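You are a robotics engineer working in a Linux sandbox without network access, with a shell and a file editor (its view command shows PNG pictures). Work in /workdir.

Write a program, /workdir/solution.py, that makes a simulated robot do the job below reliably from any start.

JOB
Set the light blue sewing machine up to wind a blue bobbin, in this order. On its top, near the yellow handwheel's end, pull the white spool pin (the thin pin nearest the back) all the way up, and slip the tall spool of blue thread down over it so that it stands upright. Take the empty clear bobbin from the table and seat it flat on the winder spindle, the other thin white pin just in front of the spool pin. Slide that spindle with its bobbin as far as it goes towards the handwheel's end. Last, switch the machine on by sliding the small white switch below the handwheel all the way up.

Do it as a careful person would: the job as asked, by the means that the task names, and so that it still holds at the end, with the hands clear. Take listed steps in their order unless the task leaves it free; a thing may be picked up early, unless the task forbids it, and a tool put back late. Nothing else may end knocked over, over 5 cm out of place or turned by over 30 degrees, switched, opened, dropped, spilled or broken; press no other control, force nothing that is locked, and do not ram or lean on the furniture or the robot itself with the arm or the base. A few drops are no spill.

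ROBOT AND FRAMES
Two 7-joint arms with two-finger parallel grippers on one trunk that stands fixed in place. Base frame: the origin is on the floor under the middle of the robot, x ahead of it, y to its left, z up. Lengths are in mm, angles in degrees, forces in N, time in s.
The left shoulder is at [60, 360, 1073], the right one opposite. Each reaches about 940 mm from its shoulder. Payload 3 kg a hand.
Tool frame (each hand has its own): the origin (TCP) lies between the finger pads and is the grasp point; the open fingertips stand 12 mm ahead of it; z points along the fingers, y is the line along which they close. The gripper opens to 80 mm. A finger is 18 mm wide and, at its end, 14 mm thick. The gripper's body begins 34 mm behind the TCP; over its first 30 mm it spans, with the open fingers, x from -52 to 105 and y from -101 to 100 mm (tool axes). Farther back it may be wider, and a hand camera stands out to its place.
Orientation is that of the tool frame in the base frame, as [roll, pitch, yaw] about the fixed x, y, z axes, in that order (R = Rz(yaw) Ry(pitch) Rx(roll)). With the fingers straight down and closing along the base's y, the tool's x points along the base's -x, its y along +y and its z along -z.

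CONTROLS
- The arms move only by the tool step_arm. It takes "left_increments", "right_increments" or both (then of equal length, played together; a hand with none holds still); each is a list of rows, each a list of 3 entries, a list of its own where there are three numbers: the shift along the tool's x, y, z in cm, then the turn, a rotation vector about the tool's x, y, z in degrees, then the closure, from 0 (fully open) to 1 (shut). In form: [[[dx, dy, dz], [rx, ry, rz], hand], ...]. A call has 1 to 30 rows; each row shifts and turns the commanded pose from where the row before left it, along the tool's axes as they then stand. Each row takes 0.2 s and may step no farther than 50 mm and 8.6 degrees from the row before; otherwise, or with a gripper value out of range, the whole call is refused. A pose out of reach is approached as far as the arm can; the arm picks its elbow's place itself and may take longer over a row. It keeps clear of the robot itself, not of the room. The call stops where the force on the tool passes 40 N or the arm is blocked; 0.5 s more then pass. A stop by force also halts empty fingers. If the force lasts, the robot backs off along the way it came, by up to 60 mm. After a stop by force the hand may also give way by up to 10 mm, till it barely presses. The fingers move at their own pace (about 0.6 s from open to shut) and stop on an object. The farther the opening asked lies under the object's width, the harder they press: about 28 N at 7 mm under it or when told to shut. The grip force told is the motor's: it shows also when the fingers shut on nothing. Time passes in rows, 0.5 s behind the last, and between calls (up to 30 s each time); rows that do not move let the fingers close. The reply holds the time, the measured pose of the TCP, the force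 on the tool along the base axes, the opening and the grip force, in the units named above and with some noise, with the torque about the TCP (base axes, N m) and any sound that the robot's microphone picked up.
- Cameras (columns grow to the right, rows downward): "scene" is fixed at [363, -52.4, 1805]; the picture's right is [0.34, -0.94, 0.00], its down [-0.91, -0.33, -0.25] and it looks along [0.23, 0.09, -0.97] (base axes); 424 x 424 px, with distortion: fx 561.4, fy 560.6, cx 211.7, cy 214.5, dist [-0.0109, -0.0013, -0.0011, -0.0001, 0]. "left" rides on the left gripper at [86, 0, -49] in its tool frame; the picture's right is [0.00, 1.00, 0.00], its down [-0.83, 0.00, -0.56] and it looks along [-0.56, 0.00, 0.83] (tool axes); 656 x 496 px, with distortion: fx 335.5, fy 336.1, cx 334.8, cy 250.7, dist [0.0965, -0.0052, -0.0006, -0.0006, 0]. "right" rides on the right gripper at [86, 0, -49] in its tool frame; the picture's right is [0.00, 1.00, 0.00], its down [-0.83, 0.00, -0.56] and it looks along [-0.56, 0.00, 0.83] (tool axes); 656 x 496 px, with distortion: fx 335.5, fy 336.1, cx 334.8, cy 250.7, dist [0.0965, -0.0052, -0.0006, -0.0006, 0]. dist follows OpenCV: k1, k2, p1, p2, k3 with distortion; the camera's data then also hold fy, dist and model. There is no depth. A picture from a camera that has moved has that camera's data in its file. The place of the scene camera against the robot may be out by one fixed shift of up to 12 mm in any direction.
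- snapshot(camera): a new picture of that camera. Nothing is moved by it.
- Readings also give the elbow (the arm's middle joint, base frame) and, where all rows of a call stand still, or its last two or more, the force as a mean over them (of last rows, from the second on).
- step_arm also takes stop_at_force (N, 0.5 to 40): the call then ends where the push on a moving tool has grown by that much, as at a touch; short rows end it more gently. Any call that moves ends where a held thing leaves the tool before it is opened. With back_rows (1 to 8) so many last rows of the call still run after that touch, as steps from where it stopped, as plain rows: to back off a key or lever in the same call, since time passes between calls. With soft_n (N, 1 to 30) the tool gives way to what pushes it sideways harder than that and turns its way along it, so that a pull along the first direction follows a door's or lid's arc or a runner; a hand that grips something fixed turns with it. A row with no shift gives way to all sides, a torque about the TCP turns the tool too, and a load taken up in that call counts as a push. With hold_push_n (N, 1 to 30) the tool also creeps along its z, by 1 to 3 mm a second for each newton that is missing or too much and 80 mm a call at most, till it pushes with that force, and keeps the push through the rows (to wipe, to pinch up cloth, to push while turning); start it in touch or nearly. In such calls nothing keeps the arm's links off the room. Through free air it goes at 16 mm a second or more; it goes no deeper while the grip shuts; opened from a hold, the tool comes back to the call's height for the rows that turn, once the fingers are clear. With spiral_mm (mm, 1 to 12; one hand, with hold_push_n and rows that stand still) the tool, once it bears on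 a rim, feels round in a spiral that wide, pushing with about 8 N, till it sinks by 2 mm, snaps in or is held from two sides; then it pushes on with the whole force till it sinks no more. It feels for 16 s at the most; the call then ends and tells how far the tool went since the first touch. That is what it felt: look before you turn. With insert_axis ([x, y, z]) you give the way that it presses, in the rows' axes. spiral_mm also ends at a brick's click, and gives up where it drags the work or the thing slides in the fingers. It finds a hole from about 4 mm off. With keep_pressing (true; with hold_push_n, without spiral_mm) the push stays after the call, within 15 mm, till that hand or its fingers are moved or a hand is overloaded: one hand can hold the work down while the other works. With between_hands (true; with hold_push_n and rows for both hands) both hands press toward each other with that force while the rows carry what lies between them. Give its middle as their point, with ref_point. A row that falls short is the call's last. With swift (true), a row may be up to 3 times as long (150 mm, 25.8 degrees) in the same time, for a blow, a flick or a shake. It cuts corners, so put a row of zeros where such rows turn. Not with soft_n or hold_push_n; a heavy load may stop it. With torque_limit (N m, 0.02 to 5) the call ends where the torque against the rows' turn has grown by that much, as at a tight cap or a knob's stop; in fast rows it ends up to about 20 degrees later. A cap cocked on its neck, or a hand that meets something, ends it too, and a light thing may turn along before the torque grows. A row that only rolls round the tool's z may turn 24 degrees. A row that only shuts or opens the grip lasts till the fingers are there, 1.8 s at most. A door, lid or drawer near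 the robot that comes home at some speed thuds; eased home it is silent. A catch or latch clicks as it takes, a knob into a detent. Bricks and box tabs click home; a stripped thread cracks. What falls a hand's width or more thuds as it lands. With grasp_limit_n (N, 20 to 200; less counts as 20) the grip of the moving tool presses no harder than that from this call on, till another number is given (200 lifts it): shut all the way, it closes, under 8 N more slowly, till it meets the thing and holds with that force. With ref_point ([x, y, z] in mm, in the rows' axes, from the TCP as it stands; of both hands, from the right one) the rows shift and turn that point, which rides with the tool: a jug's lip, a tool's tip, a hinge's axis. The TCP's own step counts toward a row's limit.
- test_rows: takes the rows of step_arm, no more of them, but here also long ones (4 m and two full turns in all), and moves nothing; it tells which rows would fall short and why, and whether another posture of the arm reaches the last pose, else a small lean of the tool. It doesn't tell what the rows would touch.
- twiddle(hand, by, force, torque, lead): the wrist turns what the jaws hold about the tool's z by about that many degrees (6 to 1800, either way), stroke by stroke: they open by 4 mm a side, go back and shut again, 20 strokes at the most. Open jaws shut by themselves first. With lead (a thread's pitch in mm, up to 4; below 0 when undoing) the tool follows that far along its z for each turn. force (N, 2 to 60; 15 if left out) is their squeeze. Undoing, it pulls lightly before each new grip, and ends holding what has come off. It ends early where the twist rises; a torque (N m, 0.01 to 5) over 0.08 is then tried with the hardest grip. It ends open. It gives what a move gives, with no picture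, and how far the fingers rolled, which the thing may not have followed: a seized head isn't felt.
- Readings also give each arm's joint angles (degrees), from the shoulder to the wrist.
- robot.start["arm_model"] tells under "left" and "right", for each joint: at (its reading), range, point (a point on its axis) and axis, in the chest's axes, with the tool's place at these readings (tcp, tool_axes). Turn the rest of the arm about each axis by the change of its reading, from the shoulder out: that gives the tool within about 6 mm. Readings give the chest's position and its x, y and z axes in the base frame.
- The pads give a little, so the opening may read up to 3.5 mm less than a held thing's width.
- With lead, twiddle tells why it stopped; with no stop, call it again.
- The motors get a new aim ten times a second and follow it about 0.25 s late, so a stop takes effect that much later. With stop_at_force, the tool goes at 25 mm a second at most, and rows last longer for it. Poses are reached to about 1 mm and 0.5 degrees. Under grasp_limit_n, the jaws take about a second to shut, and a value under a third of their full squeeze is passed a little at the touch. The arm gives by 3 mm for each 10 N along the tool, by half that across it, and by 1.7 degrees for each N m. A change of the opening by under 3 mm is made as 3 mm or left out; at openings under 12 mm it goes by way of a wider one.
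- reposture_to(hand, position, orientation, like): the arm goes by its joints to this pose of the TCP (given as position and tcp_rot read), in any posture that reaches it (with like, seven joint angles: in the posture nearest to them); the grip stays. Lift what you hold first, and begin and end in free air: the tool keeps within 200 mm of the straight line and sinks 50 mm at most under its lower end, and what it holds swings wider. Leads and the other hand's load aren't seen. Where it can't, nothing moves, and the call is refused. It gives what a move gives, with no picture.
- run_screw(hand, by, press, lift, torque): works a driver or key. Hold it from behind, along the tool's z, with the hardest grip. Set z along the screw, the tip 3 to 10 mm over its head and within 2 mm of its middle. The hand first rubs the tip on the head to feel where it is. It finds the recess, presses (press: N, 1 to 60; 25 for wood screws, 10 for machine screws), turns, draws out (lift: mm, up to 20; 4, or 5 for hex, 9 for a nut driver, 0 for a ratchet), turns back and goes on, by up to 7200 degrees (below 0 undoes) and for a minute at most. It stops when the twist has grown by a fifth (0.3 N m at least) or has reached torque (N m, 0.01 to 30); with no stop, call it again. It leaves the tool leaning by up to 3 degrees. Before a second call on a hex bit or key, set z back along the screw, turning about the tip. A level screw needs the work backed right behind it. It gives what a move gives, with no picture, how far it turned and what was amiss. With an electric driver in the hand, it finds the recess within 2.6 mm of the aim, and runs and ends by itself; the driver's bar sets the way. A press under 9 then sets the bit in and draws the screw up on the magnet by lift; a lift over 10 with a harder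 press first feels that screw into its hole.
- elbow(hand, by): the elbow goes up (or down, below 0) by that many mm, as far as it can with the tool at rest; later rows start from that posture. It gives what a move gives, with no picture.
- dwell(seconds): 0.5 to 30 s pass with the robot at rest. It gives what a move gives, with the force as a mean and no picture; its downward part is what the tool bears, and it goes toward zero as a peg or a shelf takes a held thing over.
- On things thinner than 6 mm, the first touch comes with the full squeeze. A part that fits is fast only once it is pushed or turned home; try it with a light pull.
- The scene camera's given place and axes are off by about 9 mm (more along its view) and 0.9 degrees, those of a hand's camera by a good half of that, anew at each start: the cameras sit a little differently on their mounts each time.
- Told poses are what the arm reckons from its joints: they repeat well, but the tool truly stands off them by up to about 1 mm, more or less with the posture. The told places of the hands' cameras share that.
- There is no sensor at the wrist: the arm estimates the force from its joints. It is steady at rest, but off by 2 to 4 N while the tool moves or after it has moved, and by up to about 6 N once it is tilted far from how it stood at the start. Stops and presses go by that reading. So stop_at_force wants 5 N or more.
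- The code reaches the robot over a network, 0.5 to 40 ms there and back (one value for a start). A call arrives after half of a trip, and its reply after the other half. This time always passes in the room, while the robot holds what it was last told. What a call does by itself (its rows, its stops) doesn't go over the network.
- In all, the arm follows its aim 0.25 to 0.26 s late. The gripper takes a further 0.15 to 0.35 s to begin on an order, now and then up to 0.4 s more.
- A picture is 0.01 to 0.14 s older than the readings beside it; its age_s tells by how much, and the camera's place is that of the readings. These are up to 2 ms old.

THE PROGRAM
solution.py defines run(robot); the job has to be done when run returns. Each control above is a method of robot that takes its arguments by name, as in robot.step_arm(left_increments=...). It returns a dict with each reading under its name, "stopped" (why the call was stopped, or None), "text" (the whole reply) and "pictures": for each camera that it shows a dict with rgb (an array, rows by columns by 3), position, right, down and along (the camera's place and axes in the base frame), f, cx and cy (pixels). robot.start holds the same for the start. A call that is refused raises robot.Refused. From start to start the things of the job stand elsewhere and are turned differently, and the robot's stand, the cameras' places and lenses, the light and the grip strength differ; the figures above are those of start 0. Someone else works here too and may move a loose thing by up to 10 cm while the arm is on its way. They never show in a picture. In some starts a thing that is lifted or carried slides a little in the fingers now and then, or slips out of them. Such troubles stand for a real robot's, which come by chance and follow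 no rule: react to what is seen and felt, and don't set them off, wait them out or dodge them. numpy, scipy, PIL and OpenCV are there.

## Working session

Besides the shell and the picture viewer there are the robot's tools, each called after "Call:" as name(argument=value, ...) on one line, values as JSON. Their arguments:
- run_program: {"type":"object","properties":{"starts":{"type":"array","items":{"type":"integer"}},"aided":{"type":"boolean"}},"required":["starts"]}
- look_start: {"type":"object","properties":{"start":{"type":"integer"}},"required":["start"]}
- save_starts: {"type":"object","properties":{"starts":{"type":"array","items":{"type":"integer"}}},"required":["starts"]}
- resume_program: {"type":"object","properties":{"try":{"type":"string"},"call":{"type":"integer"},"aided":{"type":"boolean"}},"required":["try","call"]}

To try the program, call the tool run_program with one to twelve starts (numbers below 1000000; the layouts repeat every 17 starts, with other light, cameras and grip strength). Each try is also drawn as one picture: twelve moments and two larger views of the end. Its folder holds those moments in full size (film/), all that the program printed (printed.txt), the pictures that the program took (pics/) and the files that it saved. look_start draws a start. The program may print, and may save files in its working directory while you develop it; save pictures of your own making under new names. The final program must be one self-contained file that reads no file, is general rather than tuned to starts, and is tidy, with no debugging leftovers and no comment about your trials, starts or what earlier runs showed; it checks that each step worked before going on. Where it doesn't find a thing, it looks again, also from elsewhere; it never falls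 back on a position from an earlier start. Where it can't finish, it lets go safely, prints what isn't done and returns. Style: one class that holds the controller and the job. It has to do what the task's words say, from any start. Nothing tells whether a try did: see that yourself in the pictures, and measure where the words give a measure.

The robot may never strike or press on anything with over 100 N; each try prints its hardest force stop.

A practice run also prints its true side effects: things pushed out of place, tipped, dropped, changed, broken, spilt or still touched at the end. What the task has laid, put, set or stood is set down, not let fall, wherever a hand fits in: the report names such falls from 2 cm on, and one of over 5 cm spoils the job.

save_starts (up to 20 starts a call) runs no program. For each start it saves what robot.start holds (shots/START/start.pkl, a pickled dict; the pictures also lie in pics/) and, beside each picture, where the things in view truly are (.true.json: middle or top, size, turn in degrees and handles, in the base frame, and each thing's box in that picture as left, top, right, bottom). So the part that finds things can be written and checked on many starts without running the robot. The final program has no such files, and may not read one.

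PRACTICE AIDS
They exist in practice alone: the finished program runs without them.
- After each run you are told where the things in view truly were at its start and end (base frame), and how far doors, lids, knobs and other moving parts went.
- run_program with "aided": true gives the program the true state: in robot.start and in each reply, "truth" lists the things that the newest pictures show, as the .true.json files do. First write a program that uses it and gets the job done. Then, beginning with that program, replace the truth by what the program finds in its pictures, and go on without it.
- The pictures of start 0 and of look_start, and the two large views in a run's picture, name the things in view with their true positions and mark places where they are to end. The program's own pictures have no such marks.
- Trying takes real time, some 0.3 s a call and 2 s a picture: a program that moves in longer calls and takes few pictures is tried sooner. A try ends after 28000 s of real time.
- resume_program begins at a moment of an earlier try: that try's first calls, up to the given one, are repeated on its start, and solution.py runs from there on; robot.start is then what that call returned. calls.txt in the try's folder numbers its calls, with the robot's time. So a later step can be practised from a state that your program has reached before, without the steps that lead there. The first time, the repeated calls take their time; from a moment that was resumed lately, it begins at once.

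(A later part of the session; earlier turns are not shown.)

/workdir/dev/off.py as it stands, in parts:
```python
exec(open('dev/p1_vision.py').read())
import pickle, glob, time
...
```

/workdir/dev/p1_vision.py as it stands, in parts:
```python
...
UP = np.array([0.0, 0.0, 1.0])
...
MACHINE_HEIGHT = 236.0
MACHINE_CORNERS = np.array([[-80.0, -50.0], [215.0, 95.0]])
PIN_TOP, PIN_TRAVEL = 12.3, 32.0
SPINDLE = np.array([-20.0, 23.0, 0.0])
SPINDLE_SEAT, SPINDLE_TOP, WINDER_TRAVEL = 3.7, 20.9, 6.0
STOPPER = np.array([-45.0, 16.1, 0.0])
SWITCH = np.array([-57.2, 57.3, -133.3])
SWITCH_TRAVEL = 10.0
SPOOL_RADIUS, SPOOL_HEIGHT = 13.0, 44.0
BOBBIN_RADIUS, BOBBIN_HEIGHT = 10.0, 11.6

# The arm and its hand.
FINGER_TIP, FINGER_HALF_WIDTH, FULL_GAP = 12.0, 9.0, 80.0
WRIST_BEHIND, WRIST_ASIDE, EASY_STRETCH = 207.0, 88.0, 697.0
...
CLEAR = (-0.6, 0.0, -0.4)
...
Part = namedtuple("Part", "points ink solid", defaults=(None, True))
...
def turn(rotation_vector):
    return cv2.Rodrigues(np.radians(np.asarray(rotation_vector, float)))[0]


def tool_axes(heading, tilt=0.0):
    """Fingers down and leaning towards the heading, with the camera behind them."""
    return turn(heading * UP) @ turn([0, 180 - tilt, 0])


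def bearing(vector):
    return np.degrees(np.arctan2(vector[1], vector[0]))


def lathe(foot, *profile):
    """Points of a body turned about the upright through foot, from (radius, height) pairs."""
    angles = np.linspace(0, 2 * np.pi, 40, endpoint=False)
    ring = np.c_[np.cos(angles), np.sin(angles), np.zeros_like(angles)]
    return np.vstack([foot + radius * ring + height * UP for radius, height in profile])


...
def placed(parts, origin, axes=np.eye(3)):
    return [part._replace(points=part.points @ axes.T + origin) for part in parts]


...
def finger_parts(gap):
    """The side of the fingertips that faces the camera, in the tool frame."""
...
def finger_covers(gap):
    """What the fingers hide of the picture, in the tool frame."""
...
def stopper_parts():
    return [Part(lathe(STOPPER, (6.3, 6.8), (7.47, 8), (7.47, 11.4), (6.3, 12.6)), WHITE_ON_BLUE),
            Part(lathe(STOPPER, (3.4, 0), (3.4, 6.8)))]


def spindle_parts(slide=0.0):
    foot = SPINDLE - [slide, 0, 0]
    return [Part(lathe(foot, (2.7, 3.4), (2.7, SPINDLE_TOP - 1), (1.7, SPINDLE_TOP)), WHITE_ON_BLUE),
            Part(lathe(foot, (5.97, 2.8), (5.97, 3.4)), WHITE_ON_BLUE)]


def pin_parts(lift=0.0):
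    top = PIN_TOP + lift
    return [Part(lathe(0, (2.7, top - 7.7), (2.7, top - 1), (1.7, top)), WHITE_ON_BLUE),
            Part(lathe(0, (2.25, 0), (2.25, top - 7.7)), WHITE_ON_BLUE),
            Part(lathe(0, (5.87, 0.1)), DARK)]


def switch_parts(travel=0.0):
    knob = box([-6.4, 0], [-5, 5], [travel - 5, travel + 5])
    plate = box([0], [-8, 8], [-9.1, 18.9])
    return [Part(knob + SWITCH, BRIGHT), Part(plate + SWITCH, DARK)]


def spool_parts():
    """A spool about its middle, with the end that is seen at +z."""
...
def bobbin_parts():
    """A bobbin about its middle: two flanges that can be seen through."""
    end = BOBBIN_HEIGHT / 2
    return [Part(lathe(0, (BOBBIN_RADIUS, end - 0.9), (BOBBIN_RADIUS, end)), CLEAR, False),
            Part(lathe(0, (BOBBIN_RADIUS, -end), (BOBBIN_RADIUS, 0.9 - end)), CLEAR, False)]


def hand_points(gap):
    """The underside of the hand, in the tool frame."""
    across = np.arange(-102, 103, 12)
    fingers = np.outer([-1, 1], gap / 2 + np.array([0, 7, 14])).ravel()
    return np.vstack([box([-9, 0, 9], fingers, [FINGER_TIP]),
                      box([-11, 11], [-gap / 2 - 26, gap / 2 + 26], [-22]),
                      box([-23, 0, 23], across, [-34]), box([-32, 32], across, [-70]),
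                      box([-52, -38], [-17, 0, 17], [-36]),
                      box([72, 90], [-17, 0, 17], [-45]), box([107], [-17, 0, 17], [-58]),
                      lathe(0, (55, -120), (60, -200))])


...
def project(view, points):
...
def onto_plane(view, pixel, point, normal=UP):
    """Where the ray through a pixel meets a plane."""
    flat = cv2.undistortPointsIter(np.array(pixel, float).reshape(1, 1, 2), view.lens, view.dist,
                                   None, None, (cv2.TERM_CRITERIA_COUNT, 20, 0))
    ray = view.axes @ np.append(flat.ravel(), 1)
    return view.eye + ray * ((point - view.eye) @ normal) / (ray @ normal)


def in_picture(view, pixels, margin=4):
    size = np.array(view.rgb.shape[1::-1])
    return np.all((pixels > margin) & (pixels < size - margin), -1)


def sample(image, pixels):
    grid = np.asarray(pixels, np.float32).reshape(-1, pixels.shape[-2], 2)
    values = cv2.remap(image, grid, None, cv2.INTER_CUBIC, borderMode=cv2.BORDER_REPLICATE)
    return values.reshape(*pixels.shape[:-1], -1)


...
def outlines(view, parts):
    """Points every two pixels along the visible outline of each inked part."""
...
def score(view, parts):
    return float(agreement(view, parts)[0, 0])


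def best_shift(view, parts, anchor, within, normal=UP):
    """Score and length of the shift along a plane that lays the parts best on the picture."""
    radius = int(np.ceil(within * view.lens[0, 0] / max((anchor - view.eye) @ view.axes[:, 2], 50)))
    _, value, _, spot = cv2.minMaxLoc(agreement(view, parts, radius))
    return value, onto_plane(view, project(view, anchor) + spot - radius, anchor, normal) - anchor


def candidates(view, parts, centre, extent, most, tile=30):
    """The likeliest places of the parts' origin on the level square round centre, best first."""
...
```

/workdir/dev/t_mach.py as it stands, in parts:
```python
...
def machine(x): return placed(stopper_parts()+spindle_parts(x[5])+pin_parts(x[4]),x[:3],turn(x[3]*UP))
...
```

View /workdir/dev/a.png

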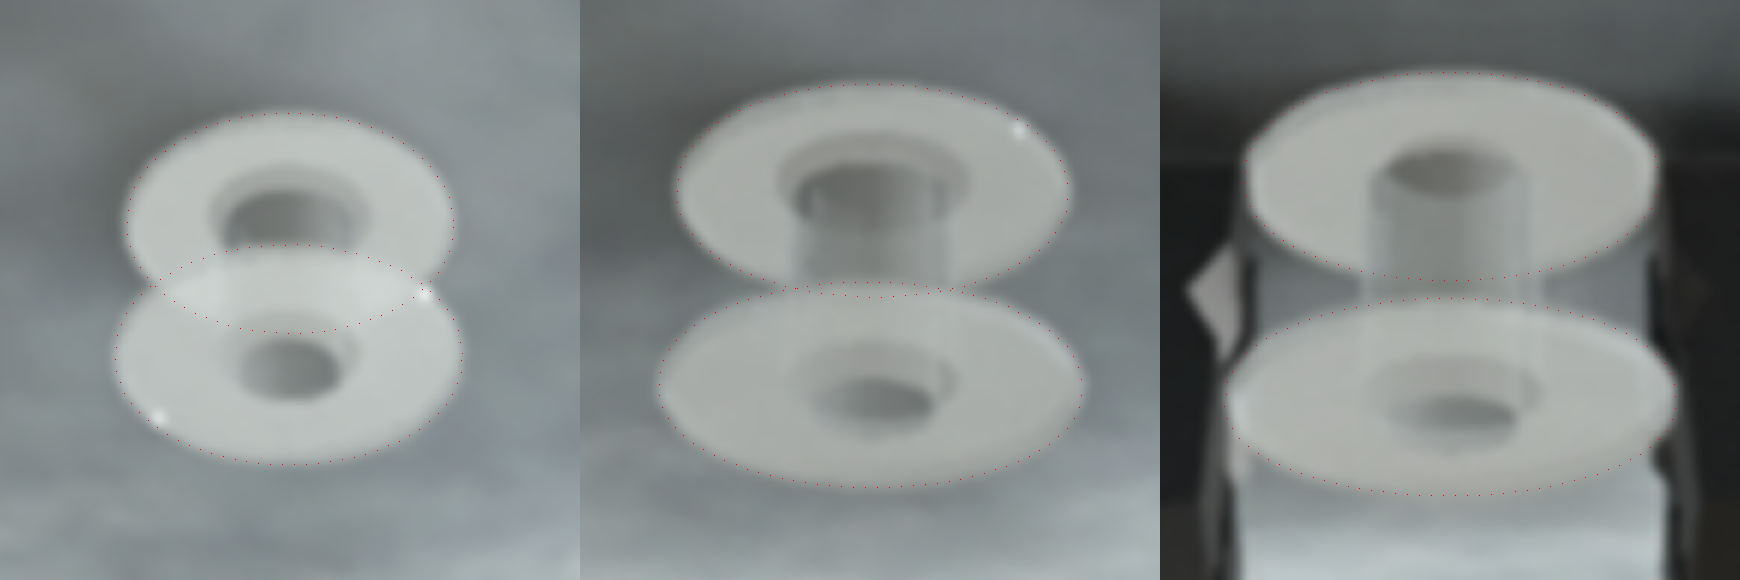

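```bash
cd /workdir && python3 - <<'EOF'
s=open('dev/p1_vision.py').read()
s=s.replace("BOBBIN_RADIUS, BOBBIN_HEIGHT = 10.0, 11.6","BOBBIN_RADIUS, BOBBIN_HEIGHT = 10.1, 11.6")
old=s[s.index('    end = BOBBIN_HEIGHT / 2\n'):s.index('def hand_points')]
s=s.replace(old,'''    return [Part(lathe(0, (BOBBIN_RADIUS, side * 4.75), (BOBBIN_RADIUS, side * 5.3)), CLEAR, False)
            for side in (1, -1)]


''')
open('dev/p1_vision.py','w').write(s)
EOF
cat > dev/p2_job.py <<'EOF'


def blue_patch(view):
    """The middle pixel of the largest light blue patch, or None."""
    pixels = view.rgb.reshape(-1, 3)
    grey = np.median(pixels[pixels.sum(1) > np.median(pixels.sum(1))], 0)
    red, green, blue = np.moveaxis(view.rgb / grey, 2, 0)
    mask = ((blue > 1.2 * red) & (green > 1.08 * red) & (blue > 0.75)).astype(np.uint8)
    mask = cv2.morphologyEx(mask, cv2.MORPH_CLOSE, np.ones((5, 5), np.uint8))
    _, _, stats, middles = cv2.connectedComponentsWithStats(mask)
    areas = stats[1:, cv2.CC_STAT_AREA]
    return middles[1 + np.argmax(areas)] if areas.size and areas.max() > 1000 else None


def side_colour(view, centre, radius):
    """The colour of the side of an upright round thing that faces the camera."""
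    angles = np.radians(bearing(view.eye - centre) + np.linspace(-50, 50, 9))
    ring = np.c_[np.cos(angles), np.sin(angles), np.zeros_like(angles)]
    return np.median(sample(view.rgb, project(view, centre + radius * ring)), 0)


def has_blue_thread(view, centre):
    red, green, blue = side_colour(view, centre - 10 * UP, 12) / np.median(view.rgb, (0, 1))
    return blue > 1.4 * red and blue > 1.2 * green


def has_no_thread(view, centre):
    around = np.median(sample(view.rgb, project(view, lathe(centre, (17, -BOBBIN_HEIGHT / 2)))), 0)
    return (side_colour(view, centre - 2.8 * UP, 7.5) / around).min() > 0.8


SPOOL = SimpleNamespace(name="blue spool", parts=spool_parts(), radius=SPOOL_RADIUS, height=SPOOL_HEIGHT,
                        is_wanted=has_blue_thread, grip_height=35.0, opening=50.0, heading=-35.0)
BOBBIN = SimpleNamespace(name="empty bobbin", parts=bobbin_parts(), radius=BOBBIN_RADIUS, height=BOBBIN_HEIGHT,
                         is_wanted=has_no_thread, grip_height=14.5, opening=38.0, heading=-20.0)


# ---------------------------------------------------------------- the controller and the job

class BobbinWinding:
    """Drives both arms through the job. A step that goes wrong raises RuntimeError and is tried anew."""

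    def __init__(self, robot):
        self.robot, self.state = robot, robot.start
        self.opening = dict.fromkeys(SHOULDERS, FULL_GAP)
        self.camera_errors = {hand: [] for hand in SHOULDERS}
        self.origin, self.yaw = None, 0.0
        self.lift = self.slide = 0.0
        self.mounted = []
        self.load = None

    # ---- arms

    def pose(self, hand):
        angles = self.state[hand + "_tcp_rot"]
        return (np.array(self.state[hand + "_position"], float),
                Rotation.from_euler("xyz", angles, degrees=True).as_matrix())

    def gap(self, hand):
        return self.state[hand + "_finger_gap"]

    def send(self, hand, steps, **options):
        """Plays (shift, turn) steps in the tool's axes; tells whether they were stopped."""
        closure = 1 - self.opening[hand] / FULL_GAP
        rows = [[(shift / 10).tolist(), twist.tolist(), closure] for shift, twist in steps]
        for first in range(0, len(rows), 30):
            self.state = self.robot.step_arm(**{hand + "_increments": rows[first:first + 30]}, **options)
            if self.load and self.gap("left") < self.load.thing.radius:
                name, self.load = self.load.thing.name, None
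                raise RuntimeError(f"the {name} slipped out")
            if self.state["stopped"]:
                return True
        return False

    def line(self, hand, position, axes, stride):
        start, start_axes = self.pose(hand)
        shift = position - start
        twist = np.zeros(3) if axes is None else Rotation.from_matrix(start_axes.T @ axes).as_rotvec(degrees=True)
        count = int(np.ceil(max(np.linalg.norm(shift) / stride, np.linalg.norm(twist) / 6, 1)))
        return [(shift @ start_axes @ turn(twist * k / count) / count, twist / count) for k in range(count)]

    def move(self, hand, position, axes=None, stride=35.0):
        """Goes straight to a pose through free air."""
        if self.send(hand, self.line(hand, position, axes, stride)):
            raise RuntimeError(f"the {hand} arm was stopped: {self.state['stopped']}")
        if np.linalg.norm(self.pose(hand)[0] - position) > 12:
            raise RuntimeError(f"the {hand} arm can't reach its aim")

    def settle(self, hand, position, axes, within=0.3):
        """Moves, and corrects what the arm falls short by."""
        for _ in range(5):
            self.move(hand, position, axes, 15.0)
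            if np.linalg.norm(self.pose(hand)[0] - position) < within:
                break

    def feel(self, hand, position, force, stride=2.0, axes=None):
        """Goes slowly towards a position; tells whether it met something with that force."""
        return self.send(hand, self.line(hand, position, axes, stride), stop_at_force=force)

    def rise(self, hand, height):
        position, axes = self.pose(hand)
        if position[2] < height:
            self.move(hand, np.append(position[:2], height), axes, 25.0)

    def open_to(self, hand, opening, **options):
        self.opening[hand] = opening
        self.send(hand, [(np.zeros(3), np.zeros(3))] * 2, **options)

    def park(self, hand):
        """Takes the hand up, then back in front of its shoulder."""
        if self.origin is not None:
            self.rise(hand, self.origin[2] + 100)
        self.opening[hand] = FULL_GAP
        self.move(hand, SHOULDERS[hand] + PARKED, tool_axes(0))

    def in_reach(self, hand, position, axes):
        wrist = position - WRIST_BEHIND * axes[:, 2] - SHOULDERS[hand]
        ahead, aside = wrist @ axes[:, 2], np.linalg.norm(np.cross(wrist, axes[:, 2]))
        return np.hypot(ahead, aside - WRIST_ASIDE) < EASY_STRETCH

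    def least_tilt(self, hand, position, heading):
        return next((tilt for tilt in range(45) if self.in_reach(hand, position, tool_axes(heading, tilt))), 45)

    # ---- cameras

    def look(self, hand):
        """A picture from the hand's camera, with the camera's place corrected."""
        self.state = self.robot.dwell(seconds=0.5)
        view = make_view(self.robot.snapshot(camera=hand)["pictures"][hand])
        position, axes = self.pose(hand)
        view.eye, view.axes = (view.eye - position) @ axes, axes.T @ view.axes
        if self.gap(hand) > FULL_GAP - 2:
            self.calibrate(hand, view)
        if not self.camera_errors[hand]:
            raise RuntimeError(f"the {hand} camera doesn't show its fingers")
        error = np.median(self.camera_errors[hand], 0)
        undo = axes @ turn(error[3:]).T
        view.eye, view.axes = position + undo @ (view.eye - error[:3]), undo @ view.axes
        view.covers = [position + cover @ axes.T for cover in finger_covers(self.gap(hand))]
        return view

    def calibrate(self, hand, view):
        """Notes how far the open fingers seem to be off their place in a view given in the tool frame."""
        fingers, along = finger_parts(self.gap(hand)), view.axes[:, 2]
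        if self.camera_errors[hand]:
            guess = np.median(self.camera_errors[hand], 0)[:3]
        else:
            depths = np.outer(np.arange(-26, 27, 2), along)
            tries = [best_shift(view, placed(fingers, depth), depth, 18, along) for depth in depths]
            best = np.argmax([value for value, _ in tries])
            guess = depths[best] + tries[best][1]
        error, value = fit(view, lambda v: placed(fingers, v[:3], turn(v[3:])),
                           [*guess, 0, 0, 0], [3, 3, 3, 0.3, 0.3, 0.5])
        if value > 0.6:
            self.camera_errors[hand].append(error)

    # ---- the machine

    def on_machine(self, point):
        return self.origin + turn(self.yaw * UP) @ point

    def top_parts(self, view, values):
        """The machine's top for values of: origin, turn, the pin's lift and the winder's slide."""
        origin, axes = values[:3], turn(values[3:6])
        spool = [Part(lathe(0, (SPOOL_RADIUS + 1, 0), (SPOOL_RADIUS + 1, SPOOL_HEIGHT)))]
        posts = [(STOPPER, stopper_parts()), (SPINDLE, spindle_parts(values[7])),
                 (np.zeros(3), spool if SPOOL in self.mounted else pin_parts(values[6]))]
        eye = (view.eye - origin) @ axes
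        posts.sort(key=lambda post: round(np.linalg.norm(eye - post[0])))
        return placed([part for _, parts in posts for part in parts], origin, axes)

    def measure_machine(self, view, within=6.0):
        """Corrects the machine's place from a view; tells whether it was seen near the old one."""
        guess = np.array([*self.origin, 0, 0, self.yaw, self.lift, self.slide])
        guess[:3] += best_shift(view, self.top_parts(view, guess), self.on_machine(SPINDLE), within)[1]
        values, value = fit(view, lambda v: self.top_parts(view, v), guess,
                            [3, 3, 2, 0.3, 0.3, 1, 0.5, 0.05], (8, 5, 3, 2, 1.5))
        if value > 0.5:
            self.origin, self.yaw = values[:3], values[5]
        return value > 0.5

    def search_view(self, view, around):
        """Seeks the spool pin and the stopper at their distance from each other."""
        pins = candidates(view, pin_parts(self.lift), around, 180, 5)
        stoppers = candidates(view, placed(stopper_parts(), -STOPPER), around, 180, 8)
        best = (0.55, None)
        for pin, stopper in product(pins, stoppers):
            scale = np.linalg.norm(STOPPER) / max(np.linalg.norm(stopper - pin), 1)
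            if 0.7 < scale < 1.3:
                yaw = (bearing(stopper - pin) - bearing(STOPPER) + 180) % 360 - 180
                guess = [*(view.eye + (pin - view.eye) * scale), 0, 0, yaw, self.lift, self.slide]
                values, value = fit(view, lambda v: self.top_parts(view, v), guess,
                                    [20, 20, 20, 0.1, 0.1, 10, 0.1, 0.1], (8, 5, 3, 2, 1.5))
                best = max(best, (value, values), key=lambda item: item[0])
        if best[1] is not None:
            self.origin, self.yaw = best[1][:3], best[1][5]
        return best[1] is not None

    def find_machine(self):
        """Looks from above where the scene camera shows light blue, then round about."""
        scene = make_view(self.robot.snapshot(camera="scene")["pictures"]["scene"])
        patch, level = blue_patch(scene), (SHOULDERS["right"][2] - 110) * UP
        middle = level + [700, -150, 0] if patch is None else onto_plane(scene, patch, level)
        for offset in ([0, 0], [-90, 0], [0, -120], [0, 120], [80, 0], [-90, -240], [-90, 240]):
            around = middle + [offset[0] - 80, offset[1] - 20, 0]
            self.move("right", around + [-50, 0, 200], tool_axes(0))
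            if self.search_view(self.look("right"), around):
                return
        raise RuntimeError("the sewing machine wasn't found")

    def hover(self, hand, point, heading):
        """Takes the hand over a point of the machine, and returns a view in which that was measured."""
        position, heading = self.on_machine(point), self.yaw + heading
        self.rise(hand, position[2])
        self.move(hand, position, tool_axes(heading, self.least_tilt(hand, position, heading)))
        return self.view_of_machine(hand)

    def view_of_machine(self, hand):
        view = self.look(hand)
        if not self.measure_machine(view) and not self.measure_machine(view, 110):
            raise RuntimeError("the machine's top isn't seen where it was")
        return view

    def read_travel(self, view, parts_at, full):
        """How far along its travel a sliding part stands, given its parts at any travel."""
        def model(values):
            return placed(parts_at(values[0]), self.origin, turn(self.yaw * UP))
        guess = max(np.linspace(0, full, 33), key=lambda travel: score(view, model([travel])))
        return fit(view, model, [guess], [1])[0][0]

    # ---- loose things

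    def locate(self, view, thing, guess, least=0.45):
        """The middle of the thing where it stands near the guess, or None."""
        _, shift = best_shift(view, placed(thing.parts, guess), guess, 8)
        centre, value = fit(view, lambda v: placed(thing.parts, v), guess + shift, [3, 3, 0.3])
        return centre if value > least and in_picture(view, project(view, centre), 25) else None

    def survey(self, thing):
        """Looks over the table in front of the machine: the wanted thing's middle, and all that stands there."""
        table, others = self.origin[2] - MACHINE_HEIGHT, []
        self.opening["left"] = FULL_GAP
        for x, y in ([0, 290], [-100, 290], [90, 290], [0, 440], [-130, 440], [0, 200], [-220, 200]):
            middle = self.on_machine([x, y, -MACHINE_HEIGHT])
            self.move("left", middle + [-110, 0, 270], tool_axes(0))
            view, wanted = self.look("left"), []
            for kind in (SPOOL, BOBBIN):
                for guess in candidates(view, kind.parts, middle + kind.height / 2 * UP, 210, 10):
                    centre = self.locate(view, kind, guess, 0.55)
                    if centre is not None:
                        others.append((centre, kind))
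                        oblique = np.linalg.norm((centre - view.eye)[:2]) > 0.4 * (view.eye[2] - table)
                        if kind is thing and oblique and thing.is_wanted(view, centre):
                            wanted.append(centre)
            if wanted:
                return wanted[0], [(at, kind) for at, kind in others if np.linalg.norm(at - wanted[0]) > 10]
        raise RuntimeError(f"the {thing.name} wasn't found")

    def clearance(self, points, others):
        """The least distance from the points to the machine and to the things on the table."""
        local = (points - self.origin) @ turn(self.yaw * UP)
        outside = np.c_[MACHINE_CORNERS[0] - local[:, :2], local[:, :2] - MACHINE_CORNERS[1], local[:, 2] - 50]
        return min([outside.max(1).min()] + [
            np.maximum(np.linalg.norm((points - centre)[:, :2], axis=1) - kind.radius,
                       points[:, 2] - centre[2] - kind.height / 2).min() for centre, kind in others])

    def choose_grip(self, thing, centre, others, least_tilt):
        """The heading and tilt at which the hand reaches the thing with most room round it."""
        position = centre + (thing.grip_height - thing.height / 2) * UP
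        straight = bearing(position - SHOULDERS["left"])

        def grip(heading):
            return heading, max(least_tilt, self.least_tilt("left", position, heading))

        def cost(heading_and_tilt):
            heading, tilt = heading_and_tilt
            axes = tool_axes(heading, tilt)
            sight = np.linspace(centre, position + 35 * UP + axes @ CAMERA, 12)
            room = self.clearance(position + hand_points(thing.opening) @ axes.T, others)
            return (10 * max(0, 6 - room) + max(0, 20 - room) + max(0, 10 - self.clearance(sight, others)) / 2
                    + (tilt - least_tilt) + abs(heading - straight) / 20)

        return min(map(grip, range(-110, 71, 5)), key=cost)

    def pick(self, thing, post):
        """Finds the thing and lifts it, held so that the hand can bring it upright over the post."""
        centre, others = self.survey(thing)
        over_post = post + (thing.grip_height + 20) * UP
        heading, tilt = self.choose_grip(thing, centre, others,
                                         self.least_tilt("left", over_post, self.yaw + thing.heading))
        axes, to_grip = tool_axes(heading, tilt), (thing.grip_height - thing.height / 2) * UP
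        self.move("left", centre + to_grip + 200 * UP - 60 * axes[:, 2] * [1, 1, 0], axes)
        self.opening["left"] = thing.opening
        for height in (80, 35):
            self.move("left", centre + to_grip + height * UP, axes)
            view = self.look("left")
            centre = self.locate(view, thing, centre, 0.35)
            if centre is None or not thing.is_wanted(view, centre):
                raise RuntimeError(f"the {thing.name} is no longer where it was")
        if thing is SPOOL:
            if self.feel("left", centre + to_grip, 8, 4, axes):
                raise RuntimeError("the hand met something on its way to the spool")
            self.settle("left", centre + to_grip, axes, 0.6)
        else:
            self.settle("left", centre + to_grip + 14 * UP, axes)
            self.feel("left", centre + to_grip - 5 * UP, 6, 1.5)
            self.move("left", self.pose("left")[0] + 0.7 * UP)
        self.open_to("left", 0.0)
        if abs(self.gap("left") - 2 * thing.radius + 1) > 2.5:
            raise RuntimeError(f"the fingers didn't close on the {thing.name}")
        position, axes = self.pose("left")
        self.load = SimpleNamespace(thing=thing, tilt=tilt, centre=(centre - position) @ axes, axes=axes.T)
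        self.move("left", position + 60 * UP, axes, 10)

    def measure_load(self, view):
        """Corrects how the held thing lies in the hand, and returns the middle of its lower end."""
        position, axes = self.pose("left")
        load, covers = self.load, view.covers
        view.covers = covers if load.thing is SPOOL else []

        def model(values):
            return placed(load.thing.parts, position + axes @ values[:3], axes @ turn(values[3:]) @ load.axes)

        values, value = fit(view, model, [*load.centre, 0, 0, 0], [2, 2, 2, 2, 3, 2], (8, 5, 3, 2, 1.5))
        if value < 0.4:
            raise RuntimeError(f"the {load.thing.name} isn't seen in the hand")
        view.covers = covers + [np.vstack([part.points for part in model(values)])]
        load.centre, load.axes = values[:3], turn(values[3:]) @ load.axes
        return position + axes @ (load.centre - load.axes[:, 2] * load.thing.height / 2)

    def upright_pose(self, foot):
        """The pose of the hand that holds its load upright with the lower end at foot."""
        load = self.load
        axes = tool_axes(self.yaw + load.thing.heading, load.tilt)
        axes = turn(np.degrees(np.cross(axes @ load.axes[:, 2], UP))) @ axes
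        return foot - axes @ (load.centre - load.axes[:, 2] * load.thing.height / 2), axes

    def line_up(self, top):
        """Brings the load's hole just over the top of a post on the machine."""
        position, axes = self.upright_pose(self.on_machine(top) + 30 * UP)
        self.rise("left", self.origin[2] + 110)
        self.move("left", np.append(position[:2], max(position[2], self.origin[2] + 110)), axes)
        for height in (18, 4, 4, 4, 4):
            self.settle("left", *self.upright_pose(self.on_machine(top) + height * UP))
            view = self.look("left")
            foot = self.measure_load(view)
            if not self.measure_machine(view):
                raise RuntimeError("the machine's top isn't seen where it was")
            if np.linalg.norm(foot - self.on_machine(top) - 4 * UP) < 0.5:
                return view
        return view

    def let_go(self, opening):
        self.load = None
        self.open_to("left", opening)
        self.move("left", self.pose("left")[0] + 45 * UP, None, 8)

    # ---- the steps of the job

    def raise_pin(self):
        if self.origin is None:
            self.find_machine()
        self.hover("right", [10, 10, 80], 0)
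        self.opening["right"] = 20.0
        self.lift = self.read_travel(self.hover("right", [0, 0, 70], -15), pin_parts, PIN_TRAVEL)
        axes = self.pose("right")[1]
        self.settle("right", self.on_machine((self.lift + 32) * UP), axes)
        self.view_of_machine("right")
        self.feel("right", self.on_machine((self.lift + 14.5) * UP), 8, 3, axes)
        self.settle("right", self.on_machine((self.lift + 14.5) * UP), axes)
        self.open_to("right", 0.0)
        if not 2.5 < self.gap("right") < 6.5:
            raise RuntimeError("the fingers didn't close on the spool pin")
        top = self.pose("right")[0] + (PIN_TRAVEL - self.lift) * UP
        if self.lift < PIN_TRAVEL - 4:
            self.feel("right", top - 3 * UP, 12, 3)
        self.feel("right", top + 3 * UP, 6, 0.5)
        self.open_to("right", 20.0)
        self.move("right", top + 25 * UP, axes, 8)
        self.lift = PIN_TRAVEL
        self.lift = self.read_travel(self.hover("right", [10, 10, 80], 0), pin_parts, PIN_TRAVEL)
        if self.lift < PIN_TRAVEL - 1:
            raise RuntimeError("the spool pin isn't all the way up")
        self.park("right")

    def mount_spool(self):
        top = (PIN_TOP + PIN_TRAVEL) * UP
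        self.pick(SPOOL, self.on_machine(top))
        self.line_up(top)
        for height in (42, 36, 24, 12, 2):
            position, axes = self.upright_pose(self.on_machine(height * UP))
            if self.feel("left", position, 6, 1.5, axes):
                raise RuntimeError("the spool doesn't go down over the pin")
        self.feel("left", self.upright_pose(self.on_machine(-2 * UP))[0], 5, 0.5)
        self.let_go(40)
        self.mounted = [SPOOL]
        self.hover("left", [0, 0, 110], -20)

    def mount_bobbin(self):
        top = SPINDLE + SPINDLE_TOP * UP
        self.pick(BOBBIN, self.on_machine(top))
        self.line_up(top)
        position, axes = self.upright_pose(self.on_machine(SPINDLE))
        self.feel("left", position, 8, 1, axes)
        self.look("left")
        self.let_go(26)
        self.hover("left", SPINDLE + [0, 0, 70], -10)
        self.park("left")

    def slide_winder(self):
        self.hover("right", SPINDLE + [10, 0, 80], 0)
        self.opening["right"] = 14.0
        self.hover("right", SPINDLE + [0, 0, 70], -49)
        axes = self.pose("right")[1]
        self.settle("right", self.on_machine(SPINDLE + 45 * UP), axes)
        self.view_of_machine("right")
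        self.open_to("right", 9.0)
        seated = SPINDLE + (SPINDLE_SEAT + BOBBIN_HEIGHT + FINGER_TIP) * UP
        self.settle("right", self.on_machine(seated + 8 * UP), axes)
        self.feel("right", self.on_machine(seated - 5 * UP), 10, 1)
        self.look("right")
        self.move("right", self.pose("right")[0] + 0.7 * UP)
        self.open_to("right", 0.0)
        self.feel("right", self.pose("right")[0] - turn(self.yaw * UP) @ [WINDER_TRAVEL + 3, 0, 0], 7, 0.5)
        self.look("right")
        self.open_to("right", 14.0)
        self.move("right", self.pose("right")[0] + 45 * UP, axes, 8)
        self.slide = WINDER_TRAVEL
        self.slide = self.read_travel(self.hover("right", SPINDLE + [0, 20, 70], 0), spindle_parts, WINDER_TRAVEL)

    def read_switch(self):
        view = self.look("right")
        axes = turn(self.yaw * UP)

        def model(values):
            return placed(switch_parts(values[3]), values[:3], axes)

        tries = [(*best_shift(view, model([*self.origin, travel]), self.on_machine(SWITCH), 6, axes[:, 0]), travel)
                 for travel in np.linspace(0, SWITCH_TRAVEL, 11)]
        _, shift, travel = max(tries, key=lambda item: item[0])
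        values, value = fit(view, model, [*(self.origin + shift), travel], [0.5, 2, 2, 1])
        if value < 0.5:
            raise RuntimeError("the switch isn't seen")
        self.origin = values[:3]
        return values[3]

    def switch_on(self):
        axes = tool_axes(self.yaw, 55)
        self.opening["right"] = 40.0
        self.move("right", self.on_machine([-170, 80, 80]), tool_axes(self.yaw, 30))
        self.move("right", self.on_machine([-125, 82, -120]), axes)
        self.read_switch()
        corner = np.array([-FINGER_HALF_WIDTH, -20 - 5, FINGER_TIP])
        under = SWITCH + [-2.3, 0, -11]
        self.settle("right", self.on_machine(under - [15, 0, 0]) - axes @ corner, axes)
        self.read_switch()
        self.feel("right", self.on_machine(under) - axes @ corner, 6, 2, axes)
        self.settle("right", self.on_machine(under) - axes @ corner, axes)
        self.look("right")
        self.feel("right", self.on_machine(under + 20 * UP) - axes @ corner, 8, 1)
        self.look("right")
        self.move("right", self.on_machine([-125, 82, -120]), axes, 10)
        self.read_switch()
        self.move("right", self.on_machine([-170, 80, 80]), tool_axes(self.yaw, 30))
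        self.park("right")

    def run(self):
        for hand in SHOULDERS:
            self.park(hand)
            self.look(hand)
        for step in (self.raise_pin, self.mount_spool, self.mount_bobbin, self.slide_winder, self.switch_on):
            try:
                step()
            except RuntimeError as reason:
                print("Not done:", reason)
                return


def run(robot):
    BobbinWinding(robot).run()
EOF
python3 - <<'EOF'
s=open('/workdir/dev/p1_vision.py').read()
s=s.replace("""FINGER_TIP, FINGER_HALF_WIDTH""","""SHOULDERS = {"left": np.array([60.0, 360.0, 1073.0]), "right": np.array([60.0, -360.0, 1073.0])}
PARKED = np.array([380.0, 0.0, 120.0])
CAMERA = np.array([86.0, 0.0, -49.0])
FINGER_TIP, FINGER_HALF_WIDTH""",1)
open('/workdir/dev/p1_vision.py','w').write(s)
EOF
cat > dev/p3_debug.py <<'EOF'


# ================= debug wrappers (not in the final program)
import pickle, sys, time, traceback
np.set_printoptions(precision=2, suppress=True, linewidth=220)
_job = None
def _short(a):
    if isinstance(a, SimpleNamespace): return getattr(a, 'name', 'view')
    if isinstance(a, np.ndarray) and a.shape == (3, 3): return 'h%.0f/t%.1f' % (bearing(-a[:, 0]), np.degrees(np.arccos(-a[2, 2])))
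    if isinstance(a, (list, tuple)) and a and isinstance(a[0], (tuple, np.ndarray, list)): return '[' + ' '.join(map(_short, a)) + ']'
    if isinstance(a, tuple): return '(' + ' '.join(map(_short, a)) + ')'
    if isinstance(a, (float, np.floating)): return '%.2f' % a
    if callable(a): return ''
    return str(a)
def _wrap(name, arm=False):
    f = getattr(BobbinWinding, name)
    def g(self, *a, **k):
        try: r = f(self, *a, **k)
        except RuntimeError as e:
            print('  !', name, ' '.join(map(_short, a)), e); raise
        extra = ''
        if arm:
            h = a[0]; s = self.state
            extra = '| at %s F %s gap %s %s' % (s[h + '_position'], s[h + '_contact_force'], s[h + '_finger_gap'], (s['stopped'] or '')[:70])
            if 'sound' in s['text'] or 'heard' in s['text']: extra += ' SOUND ' + ' '.join(l for l in s['text'].split('\n') if 'sound' in l or 'heard' in l)
        print('%3d %6.1f' % (self.robot.n, self.state['clock']), name, ' '.join(map(_short, a)), '->', _short(r), extra)
        return r
    setattr(BobbinWinding, name, g)
for _n in ('feel', 'open_to', 'settle'): _wrap(_n, True)
for _n in dir(BobbinWinding):
    if _n.split('_')[0] in ('read', 'survey', 'choose', 'search', 'find', 'is'): _wrap(_n)
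_fit = fit
def fit(view, model, guess, spread, *a):
    values, value = _fit(view, model, guess, spread, *a)
    who = sys._getframe(1).f_code.co_name
    if who != 'calibrate' and sys._getframe(2).f_code.co_name not in ('survey',) and who != 'search_view':
        print('      fit', who, 'pic', view.n, values, '%.2f' % value)
        L = outlines(view, model(values))
        if L: view.marks.append(np.vstack([l.pixels for l in L]))
    return values, value
_make = make_view
_views = []
def make_view(picture):
    v = _make(picture); v.n = _job.robot.n; v.marks = []; v.raw = np.asarray(picture['rgb']); 
    for old in _views: old.fields = {}; old.rgb = None
    _views.append(v); v.state = {k: x for k, x in _job.state.items() if k not in ('pictures', 'text', 'arm_model')}
    return v
class _Counted:
    def __init__(s, r): s.r = r; s.n = 0; s.start = r.start; s.Refused = r.Refused
    def __getattr__(s, name):
        def call(**k):
            s.n += 1; rep = getattr(s.r, name)(**k)
            odd = {x: rep[x] for x in rep if x not in s.start and x not in ('truth',) and 'allow' not in x and 'mean' not in x}
            if odd or (rep.get('stopped') and 'as much as was asked' not in rep['stopped']): print('%3d' % s.n, name, 'ODD', odd, rep.get('stopped'))
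            return rep
        return call
def run(robot):
    global _job
    _job = BobbinWinding(_Counted(robot))
    try:
        globals().get('_main', BobbinWinding.run)(_job)
    except Exception:
        traceback.print_exc(file=sys.stdout)
    print('camera errors', {h: (np.median(e, 0), np.std(e, 0)) for h, e in _job.camera_errors.items() if e})
    for v in _views: v.fields = {}; v.rgb = None
    pickle.dump([{k: x for k, x in vars(v).items() if k != 'raw'} for v in _views], open('views.pkl', 'wb'))
EOF
cat > dev/mk.sh <<'EOF'
#!/bin/bash
cd /workdir
if [ "$1" = final ]; then cat dev/p1_vision.py dev/p2_job.py > solution.py; else cat dev/p1_vision.py dev/p2_job.py dev/p3_debug.py $1 > solution.py; fi
python3 -c "import ast;ast.parse(open('solution.py').read())" && wc -l solution.py
EOF
chmod +x dev/mk.sh && dev/mk.sh
```

```text
879 solution.py
```

Call:
run_program(starts=[0])

```text
start 0: the program ran to its end; ended at 215 s after 186 calls; force stops 0; side effects: none; picture: runs/006_start0/film.png
truly, at the start (base frame, mm): spool pin middle [650.0, -117.0, 978.0], slid to -0.0 (shut 0.0, open 32.0); thread spool middle [645.0, 151.0, 772.0], turned 108.0 degrees; spool pin seat top [650.0, -117.0, 986.0], turned -180.0 degrees; empty bobbin middle [745.0, 207.0, 756.0], turned 53.0 degrees; winder spindle seat top [630.0, -94.0, 990.0], turned -180.0 degrees; power switch middle [587.0, -59.0, 853.0], slid to -0.0 (shut 0.0, open 10.0); winder spindle middle [630.0, -94.0, 995.0], turned to -0.0 degrees (shut 0.0, open 360.0); handwheel middle [580.0, -87.0, 940.0], turned to -0.0 degrees (shut 0.0, open 360.0); stitch dial middle [726.0, -30.0, 947.0], turned to 40.0 degrees (shut 0.0, open 280.0); sewing machine middle [727.0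, -87.0, 875.0], turned -180.0 degrees; power plug middle [580.0, -107.0, 802.0], turned -90.0 degrees; pedal plug middle [582.0, -65.0, 809.0], turned -90.0 degrees; reverse lever middle [645.0, -37.0, 851.0], slid to -0.0 (shut 0.0, open 12.0); tension dial middle [783.0, -46.0, 954.0], turned to 80.0 degrees (shut 0.0, open 160.0); presser foot lever middle [799.0, -159.0, 885.0], turned to -0.0 degrees (shut 0.0, open 55.0); thread spool middle [575.0, 190.0, 772.0], turned 180.0 degrees
truly, at the end (base frame, mm): thread spool middle [650.0, -115.0, 1008.0], turned 93.0 degrees; spool pin seat top [650.0, -117.0, 986.0], turned 180.0 degrees; empty bobbin middle [624.0, -93.0, 996.0], turned 28.0 degrees; winder spindle seat top [624.0, -94.0, 990.0], turned 180.0 degrees; power switch middle [587.0, -59.0, 863.0], slid to 10.0 (shut 0.0, open 10.0); winder spindle middle [624.0, -94.0, 995.0], turned to -2.6 degrees (shut 0.0, open 360.0); handwheel middle [580.0, -87.0, 940.0], turned to 0.0 degrees (shut 0.0, open 360.0); button dish middle [340.0, 390.0, 760.0], turned -180.0 degrees
truly, parts that move: spool pin slides from 0 (shut) to 32 (open) mm: -0 at the start, -0 to 32 on the way, 32 at the end; power switch slides from 0 (shut) to 10 (open) mm: -0 at the start, -0 to 10 on the way, 10 at the end; winder spindle turns from 0 (shut) to 360 (open) degrees: -0 at the start, -14.5 to -0 on the way, -2.6 at the end; handwheel turns from 0 (shut) to 360 (open) degrees: -0 at the start, -0 to -0 on the way, 0 at the end; stitch dial turns from 0 (shut) to 280 (open) degrees: 40 at the start, 40 to 40 on the way, 40 at the end; reverse lever slides from 0 (shut) to 12 (open) mm: -0 at the start, -0 to -0 on the way, -0 at the end; tension dial turns from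 0 (shut) to 160 (open) degrees: 80 at the start, 80 to 80 on the way, 80 at the end; presser foot lever turns from 0 (shut) to 55 (open) degrees: -0 at the start, -0 to -0 on the way, -0 at the end
on the tool changed by as much as was asked; the commanded pose now lies on the row's line, as far along as the tool got"} stopped in row 18 (right hand): the force on the tool changed by as much as was asked; the commanded pose now lies on the row's line, as far along as the tool got
152  177.0 feel right [ 621.3   -94.33 1014.6 ] 7 0.50 -> True | at [624.2, -93.9, 1014.7] F [0.8, 2.5, 1.6] gap 4.1 stopped in row 18 (right hand): the force on the tool changed by as mu SOUND heard: click
154 snapshot ODD {'taken': ''} None
155  179.2 open_to right 14.00 -> None | at [624.2, -93.9, 1014.7] F [0.8, 2.5, 1.6] gap 14.0 
159 snapshot ODD {'taken': ''} None
      fit measure_machine pic 159 [ 650.68 -115.86  985.89   -0.06   -0.01    1.04   31.78    6.  ] 0.55
      fit read_travel pic 159 [6.03] 0.30
159  184.2 read_travel view  6.00 -> 6.03 
163 snapshot ODD {'taken': ''} None
      fit read_switch pic 163 [ 650.86 -115.13  985.61   -0.02] 0.92
163  191.4 read_switch  -> -0.02 
167  194.8 settle right [559.89 -34.46 840.82] h1/t55.0 -> None | at [559.8, -34.7, 840.8] F [-0.7, 1.6, 1.3] gap 40.1 
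169 snapshot ODD {'taken': ''} None
      fit read_switch pic 169 [ 650.59 -115.41  985.89   -0.29] 0.88
169  195.8 read_switch  -> -0.29 
170  198.0 feel right [574.62 -34.47 841.1 ] 6 2 h1/t55.0 -> False | at [574.6, -34.7, 841.0] F [-2.3, 0.9, 0.1] gap 40.1 
175  201.6 settle right [574.62 -34.47 841.1 ] h1/t55.0 -> None | at [574.6, -34.7, 841.2] F [-1.1, 0.9, 1.0] gap 40.1 
177 snapshot ODD {'taken': ''} None
178 step_arm ODD {'heard': 'click', 'stopped in row 16 (right hand)': "the force on the tool changed by as much as was asked; the commanded pose now lies on the row's line, as far along as the tool got"} stopped in row 16 (right hand): the force on the tool changed by as much as was asked; the commanded pose now lies on the row's line, as far along as the tool got
178  206.4 feel right [574.62 -34.47 861.1 ] 8 1 -> True | at [574.6, -35.0, 853.6] F [-5.0, 1.1, -2.4] gap 40.1 stopped in row 16 (right hand): the force on the tool changed by as mu SOUND heard: click
180 snapshot ODD {'taken': ''} None
183 snapshot ODD {'taken': ''} None
      fit read_switch pic 183 [ 650.92 -115.33  985.62   10.01] 0.92
183  210.2 read_switch  -> 10.01 
camera errors {'left': (array([-2.11, -0.06, -1.06,  0.03, -0.15,  0.13]), array([0.1 , 0.09, 0.19, 0.03, 0.02, 0.05])), 'right': (array([-2.53,  1.35,  6.08, -0.01, -0.08,  0.2 ]), array([0.12, 0.18, 0.12, 0.07, 0.01, 0.2 ]))}
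```

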